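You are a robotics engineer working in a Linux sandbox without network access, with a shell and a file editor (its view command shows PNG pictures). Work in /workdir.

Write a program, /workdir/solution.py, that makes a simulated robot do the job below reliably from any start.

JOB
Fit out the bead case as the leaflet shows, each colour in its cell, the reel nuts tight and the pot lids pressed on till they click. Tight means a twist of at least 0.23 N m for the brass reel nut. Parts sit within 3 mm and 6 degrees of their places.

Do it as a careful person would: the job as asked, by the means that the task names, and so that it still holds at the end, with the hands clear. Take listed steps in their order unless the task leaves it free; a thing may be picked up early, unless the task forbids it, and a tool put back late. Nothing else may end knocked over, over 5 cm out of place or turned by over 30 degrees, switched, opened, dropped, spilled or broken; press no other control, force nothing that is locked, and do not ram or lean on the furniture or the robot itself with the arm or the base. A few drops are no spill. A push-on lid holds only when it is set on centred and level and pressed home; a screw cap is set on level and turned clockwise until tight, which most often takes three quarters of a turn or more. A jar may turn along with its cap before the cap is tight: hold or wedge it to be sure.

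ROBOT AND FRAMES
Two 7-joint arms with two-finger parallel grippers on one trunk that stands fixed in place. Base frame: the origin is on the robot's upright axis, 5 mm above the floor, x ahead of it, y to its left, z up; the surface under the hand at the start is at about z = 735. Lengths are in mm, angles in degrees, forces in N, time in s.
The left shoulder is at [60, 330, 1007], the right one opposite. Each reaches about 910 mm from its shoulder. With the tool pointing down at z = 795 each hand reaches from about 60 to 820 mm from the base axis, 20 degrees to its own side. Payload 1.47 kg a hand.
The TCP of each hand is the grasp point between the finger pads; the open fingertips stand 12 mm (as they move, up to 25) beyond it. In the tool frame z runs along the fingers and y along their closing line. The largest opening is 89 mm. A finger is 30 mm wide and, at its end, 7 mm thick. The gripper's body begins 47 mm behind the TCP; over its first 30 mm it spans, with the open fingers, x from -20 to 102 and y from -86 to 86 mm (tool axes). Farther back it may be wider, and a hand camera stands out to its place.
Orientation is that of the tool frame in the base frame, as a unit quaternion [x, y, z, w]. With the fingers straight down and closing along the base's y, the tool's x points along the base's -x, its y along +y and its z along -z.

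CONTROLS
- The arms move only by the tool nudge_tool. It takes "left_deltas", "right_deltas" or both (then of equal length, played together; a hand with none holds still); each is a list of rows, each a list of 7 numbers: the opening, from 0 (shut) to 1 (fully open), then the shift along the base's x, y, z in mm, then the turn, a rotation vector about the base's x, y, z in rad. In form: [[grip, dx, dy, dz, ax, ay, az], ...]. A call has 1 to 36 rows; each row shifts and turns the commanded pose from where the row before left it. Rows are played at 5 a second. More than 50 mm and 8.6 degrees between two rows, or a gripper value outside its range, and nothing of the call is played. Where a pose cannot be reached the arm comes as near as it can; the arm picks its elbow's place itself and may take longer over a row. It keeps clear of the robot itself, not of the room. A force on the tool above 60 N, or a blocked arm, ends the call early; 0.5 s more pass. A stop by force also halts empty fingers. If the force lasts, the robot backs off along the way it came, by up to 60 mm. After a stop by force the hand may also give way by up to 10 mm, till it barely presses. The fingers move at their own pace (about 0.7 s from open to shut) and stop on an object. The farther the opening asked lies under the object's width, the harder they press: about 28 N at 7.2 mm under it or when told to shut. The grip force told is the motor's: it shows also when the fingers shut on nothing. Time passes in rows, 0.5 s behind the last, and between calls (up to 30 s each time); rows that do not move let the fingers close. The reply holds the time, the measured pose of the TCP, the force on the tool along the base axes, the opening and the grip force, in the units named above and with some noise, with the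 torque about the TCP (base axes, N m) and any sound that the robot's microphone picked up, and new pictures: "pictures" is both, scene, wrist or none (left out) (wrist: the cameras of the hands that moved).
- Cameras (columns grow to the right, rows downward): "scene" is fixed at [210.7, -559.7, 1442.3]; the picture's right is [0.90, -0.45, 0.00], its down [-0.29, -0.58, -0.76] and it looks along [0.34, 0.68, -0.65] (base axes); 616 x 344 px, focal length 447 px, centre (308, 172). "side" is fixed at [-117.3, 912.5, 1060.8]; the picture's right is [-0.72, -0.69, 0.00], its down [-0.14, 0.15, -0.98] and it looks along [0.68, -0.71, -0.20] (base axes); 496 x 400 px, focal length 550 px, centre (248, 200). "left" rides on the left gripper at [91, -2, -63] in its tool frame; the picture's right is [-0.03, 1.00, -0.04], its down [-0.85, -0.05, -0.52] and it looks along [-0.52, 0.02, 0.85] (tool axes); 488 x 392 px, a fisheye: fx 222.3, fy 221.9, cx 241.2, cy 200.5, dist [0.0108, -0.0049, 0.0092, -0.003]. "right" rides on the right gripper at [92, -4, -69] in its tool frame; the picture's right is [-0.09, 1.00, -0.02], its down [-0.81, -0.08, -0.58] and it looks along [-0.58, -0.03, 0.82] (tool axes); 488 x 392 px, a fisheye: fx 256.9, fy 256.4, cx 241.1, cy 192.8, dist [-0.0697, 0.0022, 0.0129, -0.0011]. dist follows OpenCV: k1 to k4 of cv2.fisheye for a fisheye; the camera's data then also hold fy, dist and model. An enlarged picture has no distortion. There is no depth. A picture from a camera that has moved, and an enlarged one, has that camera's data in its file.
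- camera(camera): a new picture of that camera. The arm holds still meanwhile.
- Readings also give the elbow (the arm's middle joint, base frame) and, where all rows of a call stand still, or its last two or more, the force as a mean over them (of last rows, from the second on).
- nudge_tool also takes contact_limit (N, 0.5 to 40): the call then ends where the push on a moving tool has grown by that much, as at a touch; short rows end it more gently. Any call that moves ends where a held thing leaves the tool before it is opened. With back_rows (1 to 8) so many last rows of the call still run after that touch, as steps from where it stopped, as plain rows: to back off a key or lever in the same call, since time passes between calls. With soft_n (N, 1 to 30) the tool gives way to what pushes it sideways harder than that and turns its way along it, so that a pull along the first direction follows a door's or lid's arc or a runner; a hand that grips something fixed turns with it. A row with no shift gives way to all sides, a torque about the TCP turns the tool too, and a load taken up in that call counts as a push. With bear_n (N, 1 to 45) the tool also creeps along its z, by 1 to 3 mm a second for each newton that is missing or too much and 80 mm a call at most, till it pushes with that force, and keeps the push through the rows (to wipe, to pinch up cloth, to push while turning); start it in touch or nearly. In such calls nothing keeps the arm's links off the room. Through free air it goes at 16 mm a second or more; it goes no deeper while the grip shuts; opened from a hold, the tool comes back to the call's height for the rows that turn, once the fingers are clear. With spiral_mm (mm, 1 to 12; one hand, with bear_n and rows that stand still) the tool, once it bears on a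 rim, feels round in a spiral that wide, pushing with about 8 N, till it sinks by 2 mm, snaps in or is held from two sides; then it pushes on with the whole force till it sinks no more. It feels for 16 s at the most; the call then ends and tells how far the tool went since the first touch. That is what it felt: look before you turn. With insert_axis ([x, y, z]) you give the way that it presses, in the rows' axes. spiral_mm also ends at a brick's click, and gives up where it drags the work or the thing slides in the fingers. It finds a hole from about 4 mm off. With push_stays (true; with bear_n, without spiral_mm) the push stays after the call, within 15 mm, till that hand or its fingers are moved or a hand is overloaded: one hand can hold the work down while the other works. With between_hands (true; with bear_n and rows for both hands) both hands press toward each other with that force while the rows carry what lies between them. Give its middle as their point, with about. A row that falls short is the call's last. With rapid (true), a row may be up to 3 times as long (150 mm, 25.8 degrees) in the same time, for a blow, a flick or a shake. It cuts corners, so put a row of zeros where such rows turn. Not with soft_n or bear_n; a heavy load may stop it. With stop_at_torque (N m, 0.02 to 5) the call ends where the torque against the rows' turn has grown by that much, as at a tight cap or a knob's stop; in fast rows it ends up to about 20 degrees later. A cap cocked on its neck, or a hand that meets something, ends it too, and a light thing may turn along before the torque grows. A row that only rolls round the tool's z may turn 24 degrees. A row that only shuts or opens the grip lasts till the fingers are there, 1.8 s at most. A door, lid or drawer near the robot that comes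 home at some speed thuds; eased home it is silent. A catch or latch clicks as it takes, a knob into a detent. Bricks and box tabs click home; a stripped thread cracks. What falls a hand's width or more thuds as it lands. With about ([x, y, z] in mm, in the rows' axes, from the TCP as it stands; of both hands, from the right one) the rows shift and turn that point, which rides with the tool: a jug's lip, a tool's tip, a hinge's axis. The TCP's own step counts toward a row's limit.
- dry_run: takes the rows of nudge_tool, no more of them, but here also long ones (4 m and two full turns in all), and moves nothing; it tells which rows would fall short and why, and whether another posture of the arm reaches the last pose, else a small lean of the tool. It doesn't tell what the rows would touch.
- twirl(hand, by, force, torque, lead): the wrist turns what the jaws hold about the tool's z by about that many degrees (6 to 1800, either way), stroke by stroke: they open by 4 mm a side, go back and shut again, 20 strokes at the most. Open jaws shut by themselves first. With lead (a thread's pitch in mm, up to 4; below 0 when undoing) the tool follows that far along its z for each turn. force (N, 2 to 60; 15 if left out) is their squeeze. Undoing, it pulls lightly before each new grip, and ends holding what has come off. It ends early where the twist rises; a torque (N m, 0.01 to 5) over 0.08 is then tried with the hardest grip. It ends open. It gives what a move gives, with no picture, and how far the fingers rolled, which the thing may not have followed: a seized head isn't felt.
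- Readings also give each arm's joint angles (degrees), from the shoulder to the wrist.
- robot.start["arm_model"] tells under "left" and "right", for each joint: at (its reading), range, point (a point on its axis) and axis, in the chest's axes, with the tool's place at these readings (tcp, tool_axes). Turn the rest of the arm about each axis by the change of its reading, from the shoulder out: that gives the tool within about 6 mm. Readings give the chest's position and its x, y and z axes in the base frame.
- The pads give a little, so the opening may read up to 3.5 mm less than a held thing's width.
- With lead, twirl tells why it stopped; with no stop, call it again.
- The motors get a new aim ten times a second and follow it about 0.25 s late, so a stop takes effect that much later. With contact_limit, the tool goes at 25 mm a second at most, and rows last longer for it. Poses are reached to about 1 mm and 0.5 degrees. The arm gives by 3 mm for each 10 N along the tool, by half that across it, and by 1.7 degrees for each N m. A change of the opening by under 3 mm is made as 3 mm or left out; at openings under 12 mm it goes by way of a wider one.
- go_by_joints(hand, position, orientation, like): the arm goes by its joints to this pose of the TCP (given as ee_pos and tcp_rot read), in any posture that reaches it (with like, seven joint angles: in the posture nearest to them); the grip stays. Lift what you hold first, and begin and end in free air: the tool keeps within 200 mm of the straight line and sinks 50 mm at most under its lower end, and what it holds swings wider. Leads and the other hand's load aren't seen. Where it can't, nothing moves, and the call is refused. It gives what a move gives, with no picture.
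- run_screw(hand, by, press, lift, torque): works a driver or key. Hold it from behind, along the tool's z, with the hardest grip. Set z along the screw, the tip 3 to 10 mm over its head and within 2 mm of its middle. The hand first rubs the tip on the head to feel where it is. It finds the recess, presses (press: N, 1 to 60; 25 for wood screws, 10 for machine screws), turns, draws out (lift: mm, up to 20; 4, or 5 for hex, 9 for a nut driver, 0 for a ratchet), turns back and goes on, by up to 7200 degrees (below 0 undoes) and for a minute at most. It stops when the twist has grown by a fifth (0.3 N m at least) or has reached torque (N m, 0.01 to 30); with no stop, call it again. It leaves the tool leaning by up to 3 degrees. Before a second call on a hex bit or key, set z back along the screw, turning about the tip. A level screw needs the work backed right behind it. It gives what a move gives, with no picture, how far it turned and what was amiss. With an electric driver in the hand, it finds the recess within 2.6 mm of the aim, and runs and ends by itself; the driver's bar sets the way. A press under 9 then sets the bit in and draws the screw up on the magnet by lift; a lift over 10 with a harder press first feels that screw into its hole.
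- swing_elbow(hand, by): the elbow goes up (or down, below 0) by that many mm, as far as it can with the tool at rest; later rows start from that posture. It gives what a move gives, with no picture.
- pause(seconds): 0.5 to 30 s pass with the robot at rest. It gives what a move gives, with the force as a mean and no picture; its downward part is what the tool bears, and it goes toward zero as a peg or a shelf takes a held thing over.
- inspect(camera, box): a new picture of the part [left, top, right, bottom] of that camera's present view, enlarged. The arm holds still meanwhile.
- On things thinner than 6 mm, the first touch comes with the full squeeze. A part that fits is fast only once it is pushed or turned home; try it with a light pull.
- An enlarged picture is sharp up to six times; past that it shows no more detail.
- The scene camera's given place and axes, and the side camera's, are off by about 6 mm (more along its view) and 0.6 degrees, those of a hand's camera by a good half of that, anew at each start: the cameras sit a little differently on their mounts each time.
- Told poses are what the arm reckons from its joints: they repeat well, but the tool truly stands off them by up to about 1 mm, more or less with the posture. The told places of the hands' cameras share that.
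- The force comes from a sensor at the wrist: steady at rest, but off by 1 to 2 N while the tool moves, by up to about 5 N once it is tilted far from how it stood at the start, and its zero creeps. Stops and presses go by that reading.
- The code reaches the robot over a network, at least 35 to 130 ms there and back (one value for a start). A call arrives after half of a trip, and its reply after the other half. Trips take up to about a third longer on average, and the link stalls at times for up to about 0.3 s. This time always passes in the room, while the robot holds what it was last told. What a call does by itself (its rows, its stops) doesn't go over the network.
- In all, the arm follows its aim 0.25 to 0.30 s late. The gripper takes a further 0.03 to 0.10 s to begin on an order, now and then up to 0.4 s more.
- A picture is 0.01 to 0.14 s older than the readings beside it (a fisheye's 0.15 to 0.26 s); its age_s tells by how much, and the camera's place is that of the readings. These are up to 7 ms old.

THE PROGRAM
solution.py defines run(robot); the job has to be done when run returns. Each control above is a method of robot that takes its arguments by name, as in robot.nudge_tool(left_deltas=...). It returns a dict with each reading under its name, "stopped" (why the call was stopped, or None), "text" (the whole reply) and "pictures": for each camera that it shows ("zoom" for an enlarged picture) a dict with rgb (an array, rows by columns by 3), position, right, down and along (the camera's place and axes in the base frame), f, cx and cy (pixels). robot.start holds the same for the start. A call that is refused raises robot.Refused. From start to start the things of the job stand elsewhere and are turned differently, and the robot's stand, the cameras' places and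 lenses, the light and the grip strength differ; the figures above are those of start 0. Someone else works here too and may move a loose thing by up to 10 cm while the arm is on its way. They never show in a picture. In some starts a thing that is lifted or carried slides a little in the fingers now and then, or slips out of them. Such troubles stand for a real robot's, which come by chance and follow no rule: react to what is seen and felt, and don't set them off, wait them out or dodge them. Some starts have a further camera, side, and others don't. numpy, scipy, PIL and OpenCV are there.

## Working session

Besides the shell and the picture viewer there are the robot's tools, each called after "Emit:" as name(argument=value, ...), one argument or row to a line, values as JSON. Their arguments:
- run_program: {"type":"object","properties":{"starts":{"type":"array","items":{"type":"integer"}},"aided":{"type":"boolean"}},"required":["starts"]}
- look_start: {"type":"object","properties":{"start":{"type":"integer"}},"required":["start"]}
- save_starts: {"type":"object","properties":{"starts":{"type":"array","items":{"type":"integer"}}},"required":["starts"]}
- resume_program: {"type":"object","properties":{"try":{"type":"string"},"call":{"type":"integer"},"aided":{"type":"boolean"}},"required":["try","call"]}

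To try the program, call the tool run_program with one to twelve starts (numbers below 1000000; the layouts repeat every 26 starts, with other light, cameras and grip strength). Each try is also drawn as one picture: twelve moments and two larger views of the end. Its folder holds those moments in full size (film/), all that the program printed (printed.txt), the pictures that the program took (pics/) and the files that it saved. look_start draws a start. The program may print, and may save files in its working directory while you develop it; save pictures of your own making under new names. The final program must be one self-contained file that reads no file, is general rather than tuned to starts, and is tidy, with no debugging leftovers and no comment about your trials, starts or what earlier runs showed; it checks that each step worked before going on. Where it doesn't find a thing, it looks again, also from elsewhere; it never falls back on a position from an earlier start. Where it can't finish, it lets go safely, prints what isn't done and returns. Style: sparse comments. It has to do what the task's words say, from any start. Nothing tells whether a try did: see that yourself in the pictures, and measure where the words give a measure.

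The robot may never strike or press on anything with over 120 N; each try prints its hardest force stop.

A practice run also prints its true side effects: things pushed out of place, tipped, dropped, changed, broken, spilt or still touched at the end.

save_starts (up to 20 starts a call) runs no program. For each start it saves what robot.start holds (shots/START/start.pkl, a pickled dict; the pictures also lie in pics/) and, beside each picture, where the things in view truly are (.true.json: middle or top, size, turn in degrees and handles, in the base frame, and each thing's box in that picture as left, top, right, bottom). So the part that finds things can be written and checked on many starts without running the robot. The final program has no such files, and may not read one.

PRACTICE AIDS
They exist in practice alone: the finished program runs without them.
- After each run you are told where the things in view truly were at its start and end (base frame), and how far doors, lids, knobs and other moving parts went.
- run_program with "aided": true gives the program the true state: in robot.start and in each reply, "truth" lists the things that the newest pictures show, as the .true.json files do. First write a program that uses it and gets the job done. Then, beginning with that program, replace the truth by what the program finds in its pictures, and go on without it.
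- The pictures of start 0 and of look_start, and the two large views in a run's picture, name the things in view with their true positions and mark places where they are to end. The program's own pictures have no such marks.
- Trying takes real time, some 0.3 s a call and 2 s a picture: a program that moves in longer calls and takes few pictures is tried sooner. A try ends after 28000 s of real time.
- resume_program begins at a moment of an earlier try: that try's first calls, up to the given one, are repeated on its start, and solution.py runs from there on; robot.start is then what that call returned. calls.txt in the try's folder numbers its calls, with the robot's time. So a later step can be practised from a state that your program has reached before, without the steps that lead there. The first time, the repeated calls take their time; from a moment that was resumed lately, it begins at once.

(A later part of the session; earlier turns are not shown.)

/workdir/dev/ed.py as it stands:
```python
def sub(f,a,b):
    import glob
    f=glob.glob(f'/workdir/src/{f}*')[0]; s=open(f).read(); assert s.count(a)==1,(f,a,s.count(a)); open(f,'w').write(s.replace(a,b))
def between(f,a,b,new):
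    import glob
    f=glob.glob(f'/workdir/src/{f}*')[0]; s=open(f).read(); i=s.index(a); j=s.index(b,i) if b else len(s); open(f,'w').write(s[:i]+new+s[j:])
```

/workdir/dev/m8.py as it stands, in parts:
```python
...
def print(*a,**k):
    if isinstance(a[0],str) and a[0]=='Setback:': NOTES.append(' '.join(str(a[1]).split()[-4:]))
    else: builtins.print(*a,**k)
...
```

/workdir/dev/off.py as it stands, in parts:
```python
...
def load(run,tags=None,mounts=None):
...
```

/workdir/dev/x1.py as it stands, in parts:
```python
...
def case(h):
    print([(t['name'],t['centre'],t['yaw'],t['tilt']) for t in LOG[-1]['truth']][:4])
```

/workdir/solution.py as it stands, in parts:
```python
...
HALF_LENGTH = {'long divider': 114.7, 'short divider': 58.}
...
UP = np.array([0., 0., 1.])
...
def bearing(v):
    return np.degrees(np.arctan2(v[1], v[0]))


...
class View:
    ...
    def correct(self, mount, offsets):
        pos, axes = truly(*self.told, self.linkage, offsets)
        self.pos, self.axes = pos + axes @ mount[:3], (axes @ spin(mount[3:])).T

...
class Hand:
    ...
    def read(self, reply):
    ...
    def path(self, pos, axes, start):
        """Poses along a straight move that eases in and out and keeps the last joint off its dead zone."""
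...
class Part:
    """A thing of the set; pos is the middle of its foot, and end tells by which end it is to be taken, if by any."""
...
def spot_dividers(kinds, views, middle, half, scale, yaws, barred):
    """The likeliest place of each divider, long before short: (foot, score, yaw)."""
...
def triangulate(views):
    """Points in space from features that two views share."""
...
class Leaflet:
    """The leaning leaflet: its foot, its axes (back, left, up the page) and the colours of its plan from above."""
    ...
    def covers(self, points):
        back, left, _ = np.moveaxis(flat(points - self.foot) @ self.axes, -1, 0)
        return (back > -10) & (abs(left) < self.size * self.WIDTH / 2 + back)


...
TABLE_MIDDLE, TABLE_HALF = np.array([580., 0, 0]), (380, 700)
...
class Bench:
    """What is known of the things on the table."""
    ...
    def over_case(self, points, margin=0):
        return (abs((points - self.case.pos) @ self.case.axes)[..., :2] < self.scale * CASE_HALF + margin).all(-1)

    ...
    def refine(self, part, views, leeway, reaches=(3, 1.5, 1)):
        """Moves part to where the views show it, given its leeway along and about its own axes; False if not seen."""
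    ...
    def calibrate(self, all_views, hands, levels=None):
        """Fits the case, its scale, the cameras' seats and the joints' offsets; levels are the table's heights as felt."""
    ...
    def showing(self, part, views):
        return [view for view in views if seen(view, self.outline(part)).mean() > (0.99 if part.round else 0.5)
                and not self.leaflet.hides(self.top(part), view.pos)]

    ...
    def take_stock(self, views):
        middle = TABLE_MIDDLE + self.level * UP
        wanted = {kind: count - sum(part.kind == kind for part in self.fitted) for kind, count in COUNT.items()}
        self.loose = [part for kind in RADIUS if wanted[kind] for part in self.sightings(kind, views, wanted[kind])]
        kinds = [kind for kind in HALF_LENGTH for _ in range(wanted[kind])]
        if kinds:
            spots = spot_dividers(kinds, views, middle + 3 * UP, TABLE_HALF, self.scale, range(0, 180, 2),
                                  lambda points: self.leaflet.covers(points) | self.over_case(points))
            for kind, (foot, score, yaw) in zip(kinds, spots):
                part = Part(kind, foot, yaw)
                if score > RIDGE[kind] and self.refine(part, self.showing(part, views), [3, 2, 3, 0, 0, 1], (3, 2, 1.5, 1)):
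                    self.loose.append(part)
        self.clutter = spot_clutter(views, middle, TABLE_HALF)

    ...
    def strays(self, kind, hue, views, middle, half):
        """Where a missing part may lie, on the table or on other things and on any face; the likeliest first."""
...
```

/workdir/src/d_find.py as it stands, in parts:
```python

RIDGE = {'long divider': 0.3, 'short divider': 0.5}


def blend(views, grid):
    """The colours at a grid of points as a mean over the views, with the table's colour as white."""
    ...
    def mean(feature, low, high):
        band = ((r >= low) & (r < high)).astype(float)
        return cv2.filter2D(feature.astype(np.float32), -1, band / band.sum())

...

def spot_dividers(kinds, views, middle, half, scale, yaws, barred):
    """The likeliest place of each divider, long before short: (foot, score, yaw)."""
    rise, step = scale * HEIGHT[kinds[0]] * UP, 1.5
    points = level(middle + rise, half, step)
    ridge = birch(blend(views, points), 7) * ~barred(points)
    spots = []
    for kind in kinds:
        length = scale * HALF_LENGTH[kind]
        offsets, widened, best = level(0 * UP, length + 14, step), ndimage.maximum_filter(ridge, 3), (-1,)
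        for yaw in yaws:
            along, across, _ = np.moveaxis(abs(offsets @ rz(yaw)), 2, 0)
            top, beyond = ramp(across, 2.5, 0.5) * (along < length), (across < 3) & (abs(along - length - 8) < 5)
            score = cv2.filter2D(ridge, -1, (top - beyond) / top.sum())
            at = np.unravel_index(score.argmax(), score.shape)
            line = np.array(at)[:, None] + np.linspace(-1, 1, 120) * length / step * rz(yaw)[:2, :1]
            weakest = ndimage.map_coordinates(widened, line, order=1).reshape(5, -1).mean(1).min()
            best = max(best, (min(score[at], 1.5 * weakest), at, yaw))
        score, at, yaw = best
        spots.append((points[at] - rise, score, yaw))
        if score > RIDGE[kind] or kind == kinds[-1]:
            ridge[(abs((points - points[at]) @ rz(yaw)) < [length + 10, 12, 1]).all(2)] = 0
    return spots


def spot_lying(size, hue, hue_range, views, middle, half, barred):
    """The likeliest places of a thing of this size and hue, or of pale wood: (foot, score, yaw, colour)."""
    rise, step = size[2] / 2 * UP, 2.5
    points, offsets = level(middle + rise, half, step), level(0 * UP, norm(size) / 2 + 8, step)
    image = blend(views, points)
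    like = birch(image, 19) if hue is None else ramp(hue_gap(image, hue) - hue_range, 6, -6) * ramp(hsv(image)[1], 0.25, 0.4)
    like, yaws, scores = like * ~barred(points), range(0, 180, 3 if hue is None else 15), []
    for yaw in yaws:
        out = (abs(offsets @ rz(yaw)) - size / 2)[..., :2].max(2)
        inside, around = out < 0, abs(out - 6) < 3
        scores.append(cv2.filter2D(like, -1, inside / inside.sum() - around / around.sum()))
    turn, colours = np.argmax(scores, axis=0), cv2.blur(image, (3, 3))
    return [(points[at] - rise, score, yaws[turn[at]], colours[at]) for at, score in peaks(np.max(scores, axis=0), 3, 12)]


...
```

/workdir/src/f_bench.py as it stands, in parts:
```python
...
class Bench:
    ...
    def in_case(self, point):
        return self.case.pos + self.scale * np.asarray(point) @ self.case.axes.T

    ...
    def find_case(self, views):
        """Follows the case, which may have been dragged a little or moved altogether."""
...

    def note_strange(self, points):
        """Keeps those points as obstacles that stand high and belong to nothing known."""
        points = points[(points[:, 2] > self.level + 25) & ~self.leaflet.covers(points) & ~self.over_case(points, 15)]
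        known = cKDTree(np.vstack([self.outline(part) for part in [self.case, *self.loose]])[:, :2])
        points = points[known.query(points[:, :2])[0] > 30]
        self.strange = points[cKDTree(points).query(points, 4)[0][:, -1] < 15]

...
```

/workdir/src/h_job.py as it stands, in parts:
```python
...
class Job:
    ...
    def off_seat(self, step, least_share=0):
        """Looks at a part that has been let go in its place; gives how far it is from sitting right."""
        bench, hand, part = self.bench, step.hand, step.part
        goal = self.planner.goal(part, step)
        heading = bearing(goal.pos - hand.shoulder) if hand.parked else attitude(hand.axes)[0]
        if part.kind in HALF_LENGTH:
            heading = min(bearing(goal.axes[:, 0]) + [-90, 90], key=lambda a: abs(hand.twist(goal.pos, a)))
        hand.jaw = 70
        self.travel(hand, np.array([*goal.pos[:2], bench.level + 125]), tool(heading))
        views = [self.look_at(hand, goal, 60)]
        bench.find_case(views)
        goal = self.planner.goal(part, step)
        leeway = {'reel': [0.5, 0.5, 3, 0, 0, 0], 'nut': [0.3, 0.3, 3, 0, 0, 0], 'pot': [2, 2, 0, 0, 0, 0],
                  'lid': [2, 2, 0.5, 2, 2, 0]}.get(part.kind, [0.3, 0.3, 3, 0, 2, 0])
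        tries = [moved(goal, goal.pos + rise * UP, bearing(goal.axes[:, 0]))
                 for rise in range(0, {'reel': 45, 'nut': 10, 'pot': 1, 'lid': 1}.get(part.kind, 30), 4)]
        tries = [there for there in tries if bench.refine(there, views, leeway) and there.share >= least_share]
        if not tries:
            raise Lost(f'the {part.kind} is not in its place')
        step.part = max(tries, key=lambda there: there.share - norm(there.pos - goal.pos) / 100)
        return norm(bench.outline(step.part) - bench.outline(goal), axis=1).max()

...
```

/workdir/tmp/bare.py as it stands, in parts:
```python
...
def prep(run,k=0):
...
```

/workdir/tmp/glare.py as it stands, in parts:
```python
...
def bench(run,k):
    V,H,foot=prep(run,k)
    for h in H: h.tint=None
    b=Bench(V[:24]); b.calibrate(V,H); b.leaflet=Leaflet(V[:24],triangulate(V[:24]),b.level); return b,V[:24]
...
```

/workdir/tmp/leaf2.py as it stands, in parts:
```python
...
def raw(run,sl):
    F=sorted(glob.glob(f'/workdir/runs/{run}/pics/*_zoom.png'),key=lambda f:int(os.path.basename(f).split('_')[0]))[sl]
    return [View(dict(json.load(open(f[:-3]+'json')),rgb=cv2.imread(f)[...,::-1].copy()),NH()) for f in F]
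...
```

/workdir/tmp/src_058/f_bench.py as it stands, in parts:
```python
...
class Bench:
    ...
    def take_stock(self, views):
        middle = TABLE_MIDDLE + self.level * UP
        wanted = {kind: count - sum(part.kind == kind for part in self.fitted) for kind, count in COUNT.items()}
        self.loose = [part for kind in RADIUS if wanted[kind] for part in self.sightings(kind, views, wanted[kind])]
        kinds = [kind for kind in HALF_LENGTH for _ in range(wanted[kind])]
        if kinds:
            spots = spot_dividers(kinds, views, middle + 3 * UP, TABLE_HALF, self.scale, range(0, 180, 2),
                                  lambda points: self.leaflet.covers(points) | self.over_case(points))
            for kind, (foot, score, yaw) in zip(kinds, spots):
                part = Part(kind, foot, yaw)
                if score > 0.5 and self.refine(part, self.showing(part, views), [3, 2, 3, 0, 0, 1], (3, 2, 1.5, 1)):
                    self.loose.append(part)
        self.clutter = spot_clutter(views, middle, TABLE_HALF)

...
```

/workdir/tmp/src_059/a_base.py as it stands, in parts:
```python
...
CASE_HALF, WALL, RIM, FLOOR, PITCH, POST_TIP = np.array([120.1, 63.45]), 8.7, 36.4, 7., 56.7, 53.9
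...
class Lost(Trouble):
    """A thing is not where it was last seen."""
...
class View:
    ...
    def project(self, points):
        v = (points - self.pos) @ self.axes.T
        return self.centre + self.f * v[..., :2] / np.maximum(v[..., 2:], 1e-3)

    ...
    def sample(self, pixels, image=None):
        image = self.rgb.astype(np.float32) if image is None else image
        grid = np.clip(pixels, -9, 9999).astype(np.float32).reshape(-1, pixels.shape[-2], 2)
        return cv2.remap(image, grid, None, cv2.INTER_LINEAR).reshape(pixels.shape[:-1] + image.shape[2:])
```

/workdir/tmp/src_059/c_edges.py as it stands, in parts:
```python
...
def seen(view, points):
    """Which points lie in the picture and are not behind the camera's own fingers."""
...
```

Emit:
run_program(
  starts=[216,220,224,217,227],
)

```text
start 216: the program ran to its end; ended at 1013 s after 521 calls; force stops 0; side effects: none; picture: runs/064_start216/film.png
truly, at the start (base frame, mm): oak bead case middle [651.0, 4.0, 757.0], turned -89.0 degrees; long divider middle [777.0, -35.0, 750.0], turned -104.0 degrees; short divider middle [732.0, -181.0, 750.0], turned 173.0 degrees; short divider middle [728.0, -221.0, 750.0], turned 174.0 degrees; short divider middle [724.0, -261.0, 750.0], turned 174.0 degrees; blue bead pot middle [716.0, 383.0, 756.0], turned -59.0 degrees; orange bead pot middle [549.0, 95.0, 756.0], turned 91.0 degrees; yellow bead pot middle [628.0, 245.0, 756.0], turned -174.0 degrees; purple bead pot middle [840.0, -73.0, 756.0], turned 42.0 degrees; red bead pot middle [747.0, -381.0, 756.0], turned 14.0 degrees; green bead pot middle [511.0, 300.0, 756.0], turned 92.0 degrees; teal cord reel middle [704.0, 192.0, 747.0], turned 121.0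 degrees; pink cord reel middle [547.0, -102.0, 747.0], turned -38.0 degrees; white pot lid middle [875.0, 155.0, 736.0], turned -147.0 degrees; white pot lid middle [734.0, 247.0, 736.0], turned -177.0 degrees; white pot lid middle [869.0, 406.0, 736.0], turned -31.0 degrees
truly, at the end (base frame, mm): oak bead case middle [651.0, 4.0, 757.0], turned -89.0 degrees; long divider middle [652.0, 4.0, 751.0], turned 91.0 degrees; short divider middle [732.0, -181.0, 750.0], turned 173.0 degrees; short divider middle [728.0, -221.0, 750.0], turned 174.0 degrees; short divider middle [724.0, -261.0, 750.0], turned 174.0 degrees; blue bead pot middle [716.0, 383.0, 756.0], turned -59.0 degrees; orange bead pot middle [549.0, 95.0, 756.0], turned 91.0 degrees; yellow bead pot middle [628.0, 245.0, 756.0], turned -174.0 degrees; purple bead pot middle [840.0, -73.0, 756.0], turned 42.0 degrees; red bead pot middle [747.0, -381.0, 756.0], turned 14.0 degrees; green bead pot middle [511.0, 300.0, 756.0], turned 92.0 degrees; teal cord reel middle [704.0, 192.0, 747.0], turned 121.0 degrees; pink cord reel middle [547.0, -102.0, 747.0], turned -38.0 degrees; white pot lid middle [875.0, 155.0, 736.0], turned -147.0 degrees; white pot lid middle [734.0, 247.0, 736.0], turned -177.0 degrees; white pot lid middle [869.0, 406.0, 736.0], turned -31.0 degrees
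Setback: dropped on purpose
Setback: the fingers do not get at the long divider
Setback: the fingers do not get at the long divider
Setback: the fingers do not get at the long divider
Setback: the fingers do not get at the long divider
Setback: the fingers do not get at the long divider
The bead case is fitted out.
r-P0 l-F-1 r-P0 up

start 220: the program ran to its end; ended at 359 s after 213 calls; force stops 0; side effects: none; picture: runs/064_start220/film.png
truly, at the start (base frame, mm): oak bead case middle [518.0, -133.0, 777.0], turned -112.0 degrees; long divider middle [655.0, -154.0, 769.0], turned -102.0 degrees; short divider middle [605.0, -311.0, 769.0], turned 174.0 degrees; short divider middle [600.0, -356.0, 769.0], turned 174.0 degrees; short divider middle [595.0, -402.0, 769.0], turned 174.0 degrees; blue bead pot middle [708.0, 183.0, 777.0], turned -129.0 degrees; orange bead pot middle [523.0, -501.0, 777.0], turned 170.0 degrees; yellow bead pot middle [623.0, 59.0, 777.0], turned 5.0 degrees; purple bead pot middle [530.0, 249.0, 777.0], turned 37.0 degrees; red bead pot middle [344.0, -310.0, 777.0], turned 39.0 degrees; green bead pot middle [449.0, 79.0, 777.0], turned 11.0 degrees; teal cord reel middle [801.0, 131.0, 766.0], turned -72.0 degrees; pink cord reel middle [780.0, 50.0, 766.0], turned 172.0 degrees; white pot lid middle [441.0, 273.0, 753.0], turned -6.0 degrees; white pot lid middle [530.0, 163.0, 753.0], turned 4.0 degrees; white pot lid middle [377.0, -103.0, 753.0], turned 68.0 degrees
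truly, at the end (base frame, mm): oak bead case middle [517.0, -132.0, 777.0], turned -112.0 degrees; long divider middle [517.0, -133.0, 771.0], turned -112.0 degrees; short divider middle [605.0, -311.0, 769.0], turned 174.0 degrees; short divider middle [600.0, -356.0, 769.0], turned 174.0 degrees; short divider middle [595.0, -402.0, 769.0], turned 174.0 degrees; blue bead pot middle [708.0, 183.0, 777.0], turned -129.0 degrees; orange bead pot middle [523.0, -501.0, 777.0], turned 170.0 degrees; yellow bead pot middle [623.0, 59.0, 777.0], turned 5.0 degrees; purple bead pot middle [530.0, 249.0, 777.0], turned 37.0 degrees; red bead pot middle [344.0, -310.0, 777.0], turned 39.0 degrees; green bead pot middle [449.0, 79.0, 777.0], turned 11.0 degrees; teal cord reel middle [801.0, 131.0, 766.0], turned -72.0 degrees; pink cord reel middle [780.0, 50.0, 766.0], turned 172.0 degrees; white pot lid middle [441.0, 273.0, 753.0], turned -6.0 degrees; white pot lid middle [530.0, 163.0, 753.0], turned 4.0 degrees; white pot lid middle [377.0, -103.0, 753.0], turned 68.0 degrees
Setback: dropped on purpose
Setback: the long divider has shifted in the fingers
The bead case is fitted out.
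r-P0 r-P0 up r-P0 up

start 224: the program ran to its end; ended at 750 s after 547 calls; force stops 0; side effects: none; picture: runs/064_start224/film.png
truly, at the start (base frame, mm): oak bead case middle [599.0, -5.0, 778.0], turned -83.0 degrees; long divider middle [730.0, -64.0, 770.0], turned -96.0 degrees; short divider middle [669.0, -244.0, 770.0], turned 177.0 degrees; short divider middle [686.0, -288.0, 770.0], turned 177.0 degrees; short divider middle [669.0, -331.0, 770.0], turned 177.0 degrees; green bead pot middle [759.0, 135.0, 777.0], turned -96.0 degrees; red bead pot middle [675.0, 245.0, 777.0], turned 123.0 degrees; yellow bead pot middle [501.0, -135.0, 777.0], turned 158.0 degrees; orange bead pot middle [801.0, 6.0, 777.0], turned 33.0 degrees; blue bead pot middle [461.0, 175.0, 777.0], turned -136.0 degrees; purple bead pot middle [601.0, 407.0, 777.0], turned -45.0 degrees; teal cord reel middle [428.0, -144.0, 767.0], turned -120.0 degrees; pink cord reel middle [856.0, 267.0, 767.0], turned 8.0 degrees; white pot lid middle [522.0, 380.0, 755.0], turned 55.0 degrees; white pot lid middle [563.0, 285.0, 755.0], turned -14.0 degrees; white pot lid middle [484.0, 295.0, 755.0], turned 59.0 degrees
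truly, at the end (base frame, mm): oak bead case middle [603.0, -8.0, 778.0], turned -81.0 degrees; long divider middle [603.0, -9.0, 772.0], turned -81.0 degrees; short divider middle [669.0, -244.0, 770.0], turned 177.0 degrees; short divider middle [686.0, -288.0, 770.0], turned 177.0 degrees; short divider middle [669.0, -331.0, 770.0], turned 177.0 degrees; green bead pot middle [759.0, 135.0, 777.0], turned -96.0 degrees; red bead pot middle [675.0, 245.0, 777.0], turned 123.0 degrees; yellow bead pot middle [501.0, -135.0, 777.0], turned 158.0 degrees; orange bead pot middle [801.0, 6.0, 777.0], turned 33.0 degrees; blue bead pot middle [461.0, 175.0, 777.0], turned -136.0 degrees; purple bead pot middle [601.0, 407.0, 777.0], turned -45.0 degrees; teal cord reel middle [428.0, -144.0, 767.0], turned -120.0 degrees; pink cord reel middle [856.0, 267.0, 767.0], turned 8.0 degrees; white pot lid middle [522.0, 380.0, 755.0], turned 55.0 degrees; white pot lid middle [563.0, 285.0, 755.0], turned -14.0 degrees; white pot lid middle [484.0, 295.0, 755.0], turned 59.0 degrees
Setback: dropped on purpose
Setback: the long divider does not go in
Setback: the long divider is not in its place
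The bead case is fitted out.
r-P0 r-P0 up up up up r-P0 up up r-P0 up

start 217: the program ran to its end; ended at 344 s after 190 calls; force stops 0; side effects: none; picture: runs/064_start217/film.png
truly, at the start (base frame, mm): oak bead case middle [523.0, -18.0, 771.0], turned -101.0 degrees; long divider middle [670.0, -46.0, 763.0], turned -80.0 degrees; short divider middle [623.0, -214.0, 763.0], turned -154.0 degrees; short divider middle [642.0, -254.0, 763.0], turned -154.0 degrees; short divider middle [662.0, -294.0, 763.0], turned -154.0 degrees; green bead pot middle [520.0, -264.0, 771.0], turned 80.0 degrees; red bead pot middle [484.0, 171.0, 771.0], turned -2.0 degrees; yellow bead pot middle [428.0, 54.0, 771.0], turned -171.0 degrees; purple bead pot middle [489.0, 295.0, 771.0], turned -5.0 degrees; orange bead pot middle [705.0, 395.0, 771.0], turned -126.0 degrees; blue bead pot middle [711.0, 174.0, 771.0], turned -105.0 degrees; teal cord reel middle [643.0, 252.0, 760.0], turned -29.0 degrees; pink cord reel middle [753.0, 303.0, 760.0], turned 19.0 degrees; white pot lid middle [463.0, -215.0, 748.0], turned 48.0 degrees; white pot lid middle [432.0, -305.0, 748.0], turned 20.0 degrees; white pot lid middle [383.0, 131.0, 748.0], turned 139.0 degrees
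truly, at the end (base frame, mm): oak bead case middle [523.0, -18.0, 771.0], turned -101.0 degrees; long divider middle [719.0, -33.0, 744.0], turned -81.0 degrees; short divider middle [530.0, 14.0, 765.0], turned -101.0 degrees; short divider middle [642.0, -254.0, 763.0], turned -154.0 degrees; short divider middle [662.0, -294.0, 763.0], turned -154.0 degrees; green bead pot middle [520.0, -264.0, 771.0], turned 80.0 degrees; red bead pot middle [484.0, 171.0, 771.0], turned -2.0 degrees; yellow bead pot middle [428.0, 54.0, 771.0], turned -171.0 degrees; purple bead pot middle [489.0, 295.0, 771.0], turned -5.0 degrees; orange bead pot middle [705.0, 395.0, 771.0], turned -126.0 degrees; blue bead pot middle [711.0, 174.0, 771.0], turned -105.0 degrees; teal cord reel middle [643.0, 252.0, 760.0], turned -29.0 degrees; pink cord reel middle [753.0, 303.0, 760.0], turned 19.0 degrees; white pot lid middle [463.0, -215.0, 748.0], turned 48.0 degrees; white pot lid middle [432.0, -305.0, 748.0], turned 20.0 degrees; white pot lid middle [383.0, 131.0, 748.0], turned 139.0 degrees
Setback: dropped on purpose
The bead case is fitted out.
r-P0 r-P0 up

start 227: the program ran to its end; ended at 842 s after 465 calls; force stops 0; side effects: none; picture: runs/064_start227/film.png
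truly, at the start (base frame, mm): oak bead case middle [516.0, 203.0, 765.0], turned -78.0 degrees; long divider middle [630.0, 210.0, 757.0], turned -81.0 degrees; short divider middle [618.0, 66.0, 752.0], turned -175.0 degrees; short divider middle [612.0, -4.0, 757.0], turned 1.0 degrees; short divider middle [612.0, -48.0, 757.0], turned -180.0 degrees; red bead pot middle [782.0, -88.0, 765.0], turned 162.0 degrees; purple bead pot middle [366.0, 219.0, 765.0], turned -69.0 degrees; yellow bead pot middle [656.0, 365.0, 765.0], turned 45.0 degrees; orange bead pot middle [417.0, 424.0, 765.0], turned -82.0 degrees; green bead pot middle [584.0, 436.0, 765.0], turned -77.0 degrees; blue bead pot middle [596.0, 576.0, 765.0], turned -55.0 degrees; teal cord reel middle [396.0, -112.0, 754.0], turned 48.0 degrees; pink cord reel middle [647.0, 518.0, 754.0], turned 8.0 degrees; white pot lid middle [304.0, 513.0, 742.0], turned -135.0 degrees; white pot lid middle [326.0, 434.0, 742.0], turned -33.0 degrees; white pot lid middle [320.0, 344.0, 742.0], turned -56.0 degrees
truly, at the end (base frame, mm): oak bead case middle [516.0, 203.0, 765.0], turned -78.0 degrees; long divider middle [516.0, 203.0, 759.0], turned 102.0 degrees; short divider middle [618.0, 66.0, 752.0], turned -175.0 degrees; short divider middle [612.0, -4.0, 757.0], turned 1.0 degrees; short divider middle [612.0, -48.0, 757.0], turned -180.0 degrees; red bead pot middle [782.0, -88.0, 765.0], turned 162.0 degrees; purple bead pot middle [366.0, 219.0, 765.0], turned -69.0 degrees; yellow bead pot middle [666.0, 386.0, 765.0], turned 38.0 degrees; orange bead pot middle [417.0, 424.0, 765.0], turned -82.0 degrees; green bead pot middle [584.0, 436.0, 765.0], turned -77.0 degrees; blue bead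 pot middle [596.0, 576.0, 765.0], turned -55.0 degrees; teal cord reel middle [396.0, -112.0, 754.0], turned 48.0 degrees; pink cord reel middle [647.0, 518.0, 754.0], turned 8.0 degrees; white pot lid middle [304.0, 513.0, 742.0], turned -135.0 degrees; white pot lid middle [326.0, 434.0, 742.0], turned -33.0 degrees; white pot lid middle [320.0, 344.0, 742.0], turned -56.0 degrees
Setback: dropped on purpose
Setback: the fingers do not get at the long divider
Setback: the fingers do not get at the long divider
Setback: the fingers do not get at the long divider
Setback: the fingers do not get at the long divider
The bead case is fitted out.
l-P0 l-F-1 r-P0 up
```

```bash
cd /workdir && cat tmp/src_058/*.py > solution.py && cat > tmp/div4.py <<'E'
exec(open('/workdir/tmp/bare.py').read())
runs=sorted(os.path.basename(d) for p in ('063','064') for d in glob.glob(f'/workdir/runs/{p}_*'))+['060_start219']
for run in runs[int(os.environ['K'])::2]:
    V,H,foot=prep(run,0)
    for h in H: h.tint=None
    b=Bench(V[:24]); b.calibrate(V,H); b.leaflet=Leaflet(V[:24],triangulate(V[:24]),b.level); mid=TABLE_MIDDLE+b.level*UP
    W=[v for v in raw(run,slice(36,70)) if v.pos[2]>1050][:24]
    for i,v in enumerate(W): v.hand=H[i//12]; v.correct(v.hand.mount,v.hand.offsets)
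    pickle.dump((b,W),open(f'/workdir/tmp/w_{run[:3]}_{run[-3:]}.pkl','wb'))
    kinds=['long divider']+3*['short divider']; out=[]
    for kind,(f,s,y) in zip(kinds,spot_dividers(kinds,W,mid+3*UP,TABLE_HALF,b.scale,range(0,180,2),lambda p:b.leaflet.covers(p)|b.over_case(p))):
        p=Part(kind,f,y); sh=b.showing(p,W)
        if sh: b.refine(p,sh,[3,2,3,0,0,1],(3,2,1.5,1))
        out.append(f'{s:.2f}/{p.share:.2f}'+(f'@{f[:2].round()},{y}' if kind[0]=='l' else ''))
    print(run,*out,flush=True)
E
(K=0 OMP_NUM_THREADS=1 python tmp/div4.py > tmp/d0.txt 2>&1 & K=1 OMP_NUM_THREADS=1 python tmp/div4.py > tmp/d1.txt 2>&1; wait); cat tmp/d0.txt tmp/d1.txt; cat > tmp/s217.py <<'E'
exec(open('/workdir/tmp/bare.py').read())
ims=[]
for run,sl in (('064_start217',slice(2,7)),('064_start224',slice(2,7))):
    for v in [v for v in raw(run,slice(36,None)) if v.pos[2]<1050][sl]: ims.append(cv2.resize(v.rgb,(250,250),interpolation=cv2.INTER_AREA).astype(np.uint8))
cv2.imwrite('/workdir/tmp/b.png',np.vstack([np.hstack(ims[i:i+5]) for i in range(0,len(ims),5)])[...,::-1])
E
python tmp/s217.py; grep -h "def divider_edges" -A12 src/*.py;  grep -h "^def fit" -A34 src/*.py
```

```text
063_start216 0.14/0.17@[740. -78.],76 0.98/0.78 0.95/0.71 0.89/0.69
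063_start218 0.92/0.74@[727. 201.],98 0.97/0.72 0.97/0.79 0.96/0.80
063_start220 0.13/0.06@[ 619. -316.],48 0.99/0.62 0.99/0.70 0.98/0.34
063_start224 0.39/0.75@[746. -68.],86 0.96/0.79 0.96/0.99 0.94/0.93
064_start216 0.16/0.23@[739. -75.],80 0.97/0.73 0.96/0.72 0.88/0.86
064_start220 0.93/0.58@[ 656. -153.],78 0.99/0.74 0.99/0.69 0.98/0.40
064_start227 0.27/0.22@[606. 207.],100 0.99/0.82 0.98/0.78 0.89/0.88
063_start217 0.31/0.49@[ 606. -222.],26 0.99/0.84 0.99/0.76 0.28/0.24
063_start219 0.21/0.20@[ 728. -148.],86 0.98/0.81 0.98/0.79 0.97/0.88
063_start222 0.89/0.71@[673. 138.],98 0.98/0.73 0.98/0.41 0.97/0.44
063_start226 0.17/0.11@[ 284. -632.],44 0.99/0.84 0.99/0.91 0.96/0.78
064_start217 0.19/0.23@[ 583. -231.],24 0.99/0.84 0.99/0.73 0.99/0.75
064_start224 0.86/0.84@[769. -66.],86 0.97/0.99 0.96/0.84 0.93/0.92
060_start219 0.20/0.24@[ 728. -147.],86 0.98/0.92 0.97/0.73 0.97/0.92
def divider_edges(eye, half):
    """The top's outline; where a face shows as a mere sliver, that face's foot."""
    (along, across, _), height = np.eye(3), HEIGHT['long divider']
    edges = []
    for side in (-1, 1):
        face, end = side * THICKNESS / 2 * across, side * half * along
        for out, run, count in ((face, 0.97 * end, int(half / 3)), (end, 0.3 * face, 5)):
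            slant = (eye - out) @ out / norm(out) / eye[2]
            middle = out + height * UP * (not 0 < slant < 0.12)
            edges.append(line(middle - run, middle + run, out, -LIGHT if out is face and slant >= 0.12 else ANY, count))
    return np.vstack(edges)


def fit(views, shape, place, spread, reaches, roughness=0.12):
    """Fits a shape to the pictures' edges.

    place(x) gives the shape's position and scaled axes; x starts at zero and is expected within spread.
    shape(eye) gives the edges to be seen from eye, in the shape's own frame.
    Returns x and the share of the edge points that agree with it.
    """
    spread = np.array(spread, float)
    x, share = 0 * spread, 0.
    for reach in reaches:
        pos, axes = place(x)
        matches, total = [], 0
        for view in views:
            edges = shape(np.linalg.solve(axes, view.pos - pos))
            found, pixels, normals, count = match_edges(view, edges, pos, axes, max(reach, 4 * roughness))
            grain = np.hypot(0.4, roughness * view.f / norm(pos - view.pos))
            matches.append((view, edges[found, :3], pixels[found], normals[found] / grain))
            total += count

        def misses(x):
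            pos, axes = place(x)
            return np.concatenate([((v.project(pos + p @ axes.T) - at) * n).sum(1) for v, p, at, n in matches])
        for soft in (4 * reach, 2 * reach, reach, reach):
            miss = misses(x)
            slopes = np.array([misses(x + step) - miss for step in np.diag(spread * 1e-3)]).T * 1e3
            weighted = slopes.T * 0.2 / (1 + (miss / max(soft, 1)) ** 2)
            x = x - spread * np.linalg.solve(weighted @ slopes + np.eye(len(x)), weighted @ miss + x / spread)
        share = (abs(misses(x)) < 2.5).sum() / max(total, 20)
    return x, share
```

View /workdir/tmp/b.png

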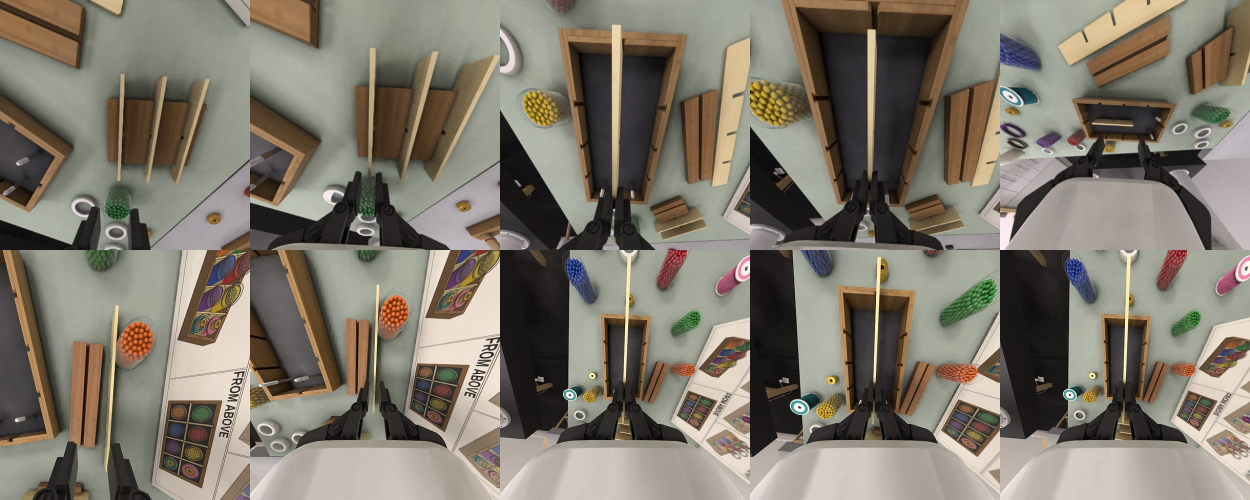

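```bash
cd /workdir && cat > tmp/e.py <<'E'
exec(open('/workdir/dev/ed.py').read())
old=open('/workdir/tmp/src_058/d_find.py').read()
between('d_',"def spot_dividers(","def spot_lying(",old[old.index("def spot_dividers("):old.index("def spot_lying(")])
sub('d_',"\n\nRIDGE = {'long divider': 0.3, 'short divider': 0.5}\n","")
sub('f_',"score > RIDGE[kind] and","score > 0.5 and")
E
python tmp/e.py; grep -c RIDGE src/*.py | grep -v ":0"; cat src/*.py > solution.py; python -c "import solution"; diff -r tmp/src_058 src | grep -c '^[<>]'; cat > tmp/div5.py <<'E'
exec(open('/workdir/tmp/bare.py').read())
F=sorted(glob.glob('/workdir/tmp/w_0*.pkl'))+['/workdir/tmp/gl_215_2.pkl']
for f in F[int(os.environ['K'])::2]:
    b,W=pickle.load(open(f,'rb')); b.take_stock(W); n=[sum(p.kind==q for p in b.loose) for q in HALF_LENGTH]
    st=[] if n[0] else b.strays('long divider',None,W,b.case.pos+[80,-50,0],(280,330))
    print(f[-11:-4],n,[(type(p).__name__[0],p.pos.round().astype(int).tolist(),round(bearing(p.axes[:,0])),round(float(p.share),2)) for p in st[:3]],flush=True)
E
(K=0 OMP_NUM_THREADS=1 python tmp/div5.py > tmp/d0.txt 2>&1 & K=1 OMP_NUM_THREADS=1 python tmp/div5.py > tmp/d1.txt 2>&1; wait); cat tmp/d0.txt tmp/d1.txt; cat dev/shares.py | head -20
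```

```text
86
060_219 [0, 3] [('F', [711, 119, 757], 111, 0.81), ('P', [469, 84, 756], 81, 0.59), ('F', [700, 150, 753], 111, 0.43)]
063_217 [0, 3] [('F', [711, -33, 741], 100, 0.95), ('F', [705, -1, 740], 100, 0.46), ('F', [717, -63, 740], 100, 0.43)]
063_219 [0, 3] [('F', [716, 122, 750], 112, 0.84), ('P', [468, 86, 765], 81, 0.49)]
063_222 [1, 3] []
063_226 [0, 3] [('F', [682, 310, 753], 69, 0.87), ('F', [692, 335, 753], 69, 0.45), ('F', [669, 274, 752], 69, 0.43)]
064_217 [0, 3] [('F', [719, -32, 741], 99, 0.86)]
064_224 [1, 3] []
l_215_2 [0, 3] [('P', [754, -13, 751], 89, 0.74), ('P', [673, -94, 742], 76, 0.57), ('F', [747, 29, 755], 88, 0.52)]
063_216 [0, 3] [('F', [751, -32, 737], 75, 0.76), ('F', [743, -64, 733], 75, 0.47)]
063_218 [1, 3] []
063_220 [0, 2] [('F', [701, -162, 747], 78, 0.88), ('F', [695, -189, 748], 78, 0.48), ('F', [707, -133, 748], 78, 0.42)]
063_224 [0, 3] [('F', [758, -68, 761], 87, 0.78), ('P', [719, -63, 760], 88, 0.83), ('P', [657, 8, 780], 97, 0.49)]
064_216 [0, 3] [('F', [745, -28, 738], 79, 0.8), ('F', [738, -62, 733], 80, 0.5)]
064_220 [1, 3] []
064_227 [0, 3] [('F', [598, 203, 753], 101, 0.6)]
exec(open('/workdir/dev/off.py').read())
ALL={}
for run in sorted(g for a in sys.argv[1:] for g in glob.glob(f'/workdir/runs/{a}*')):
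    D=pickle.load(open(run+'/log.pkl','rb')); best={}
    for f in D['fits']:
        w=f['who'].split('<'); w=w[0] if w[0] in('grip','see_load','off_seat','line_up') else 'find_case' if 'find_case' in w else None
        if w: k=(w,f['kind'],tuple(f['views'])); best[k]=max(best.get(k,0),f['share'])
    for (w,k,v),s in best.items(): ALL.setdefault((w,k),[]).append((round(float(s),2),run.split('/')[-1].replace('start','')+':'+str(v[-1])))
for k,v in sorted(ALL.items()): v.sort(); print(*k,ENOUGH[k[1]],len(v),'med',v[len(v)//2][0],'|',*[f'{a} {b}' for a,b in v[:4]])
```

```bash
cd /workdir && python dev/shares.py $(ls runs/*/log.pkl | cut -d/ -f2 | cut -c1-3 | sort -u | awk '$1>=36 && $1<=45') 2>&1 | grep "long divider"; cat > tmp/s217b.py <<'E'
exec(open('/workdir/tmp/bare.py').read())
for run,at,yaw in (('064_start217',(523,-18),-101),('063_start217',(523,-19),-101),('063_start222',(508,82),-97),('063_start218',(601,158),-96)):
    b,W=pickle.load(open(f'/workdir/tmp/w_{run[:3]}_{run[-3:]}.pkl','rb')); v=raw(run,slice(-1,None))[0]; best=0
    b.find_case([v])
    for rise in range(0,30,4):
        p=Part('long divider',b.in_case([0,0,FLOOR])+rise*UP,bearing(b.case.axes[:,0])); b.refine(p,[v],[0.3,0.3,3,0,2,0]); best=max(best,p.share)
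    print(run,round(best,2))
E
python tmp/s217b.py
```

```text
grip long divider 0.4 247 med 0.84 | 0.34 039_15:132 0.37 039_15:177 0.38 039_15:243 0.4 039_15:222
off_seat long divider 0.4 51 med 0.84 | 0.17 036_87:208 0.59 042_104:124 0.72 041_48:106 0.72 042_110:107
see_load long divider 0.4 89 med 0.79 | 0.04 039_15:231 0.24 039_15:301 0.37 039_15:327 0.4 039_16:224
064_start217 0.6
063_start217 0.86
063_start222 0.83
063_start218 0.98
```

```bash
cd /workdir && cat > tmp/e.py <<'E'
exec(open('/workdir/dev/ed.py').read())
sub('f_',"    def note_strange(self, points):",'''    def pale_share(self, divider, view):
        """How much of a divider's length shows as pale wood over the case's dark lining."""
        top = self.top(divider) + np.outer(np.linspace(-0.47, 0.47, 50), self.scale * divider.size[0] * divider.axes[:, 0])
        light = view.sample(view.project(top))[:, 1]
        return np.mean((light > 0.5 * np.percentile(light, 80)) | ~seen(view, top))

    def note_strange(self, points):''')
sub('h_',"""        if not tries:
            raise Lost(f'the {part.kind} is not in its place')
""","""        if not tries or (part.kind == 'long divider' and max(bench.pale_share(there, *views) for there in tries) < 0.78):
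            raise Lost(f'the {part.kind} is not in its place')
""")
E
python tmp/e.py; cat > tmp/pale.py <<'E'
exec(open('/workdir/tmp/bare.py').read())
todo=[(f,os.path.basename(glob.glob(f'/workdir/runs/{f[-11:-8]}_start{f[-7:-4]}')[0]),-1) for f in sorted(glob.glob('/workdir/tmp/w_06[34]*.pkl'))]
todo+=[(None,os.path.basename(d),40) for p in ('058','059','060') for d in sorted(glob.glob(f'/workdir/runs/{p}_*')) if 'long divider' not in open(d+'/printed.txt').read()]
for f,run,i in todo[int(os.environ['K'])::2]:
    V,H,foot=prep(run,0)
    for h in H: h.tint=None
    b=pickle.load(open(f,'rb'))[0] if f else Bench(V[:24])
    if not f: b.calibrate(V,H)
    v=raw(run,slice(i,i+1 or None))[0]; b.find_case([v]); T=[]
    for rise in range(0,30,4):
        p=Part('long divider',b.in_case([0,0,FLOOR])+rise*UP,bearing(b.case.axes[:,0]))
        if b.refine(p,[v],[0.3,0.3,3,0,2,0]): T.append(b.pale_share(p,v))
    print(run[:3]+'_'+run[-3:],max(T,default=-1),end='; ',flush=True)
E
(K=0 OMP_NUM_THREADS=1 python tmp/pale.py > tmp/d0.txt 2>&1 & K=1 OMP_NUM_THREADS=1 python tmp/pale.py > tmp/d1.txt 2>&1; wait); cat tmp/d0.txt; echo; cat tmp/d1.txt
```

```text
063_216 1.0; 063_218 0.94; 063_220 0.94; 063_224 0.96; 064_216 0.96; 064_220 0.98; 064_227 0.94; 058_205 0.94; 058_207 0.92; 058_209 0.94; 058_211 0.94; 058_213 0.94; 059_206 0.96; 060_217 0.94; 060_222 0.96; 060_225 0.96; 060_227 0.94; 
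063_217 0.94; 063_219 0.94; 063_222 0.96; 063_226 0.96; 064_217 0.54; 064_224 1.0; 058_204 0.96; Traceback (most recent call last):
  File "/workdir/tmp/pale.py", line 9, in <module>
    v=raw(run,slice(i,i+1 or None))[0]; b.find_case([v]); T=[]
                                        ~~~~~~~~~~~^^^^^
  File "/workdir/src/f_bench.py", line 138, in find_case
    raise Lost('the case is not where it was')
Lost: the case is not where it was
```

```bash
cd /workdir && cat src/*.py > solution.py && python -c "import solution" && mkdir -p tmp/src_065 && cp src/*.py tmp/src_065/ && wc -l solution.py && awk 'length>135' solution.py | wc -l && grep -n "open(\|pickle\|truth\|print(" solution.py | cut -c1-120
```

```text
1904 solution.py
0
1887:                print('Setback:', error)
1896:            print('Nothing is done: the case or its leaflet was not found.')
1898:            print('Not done:', ', '.join(step.name for step in self.steps))
1900:            print('The bead case is fitted out.')
```

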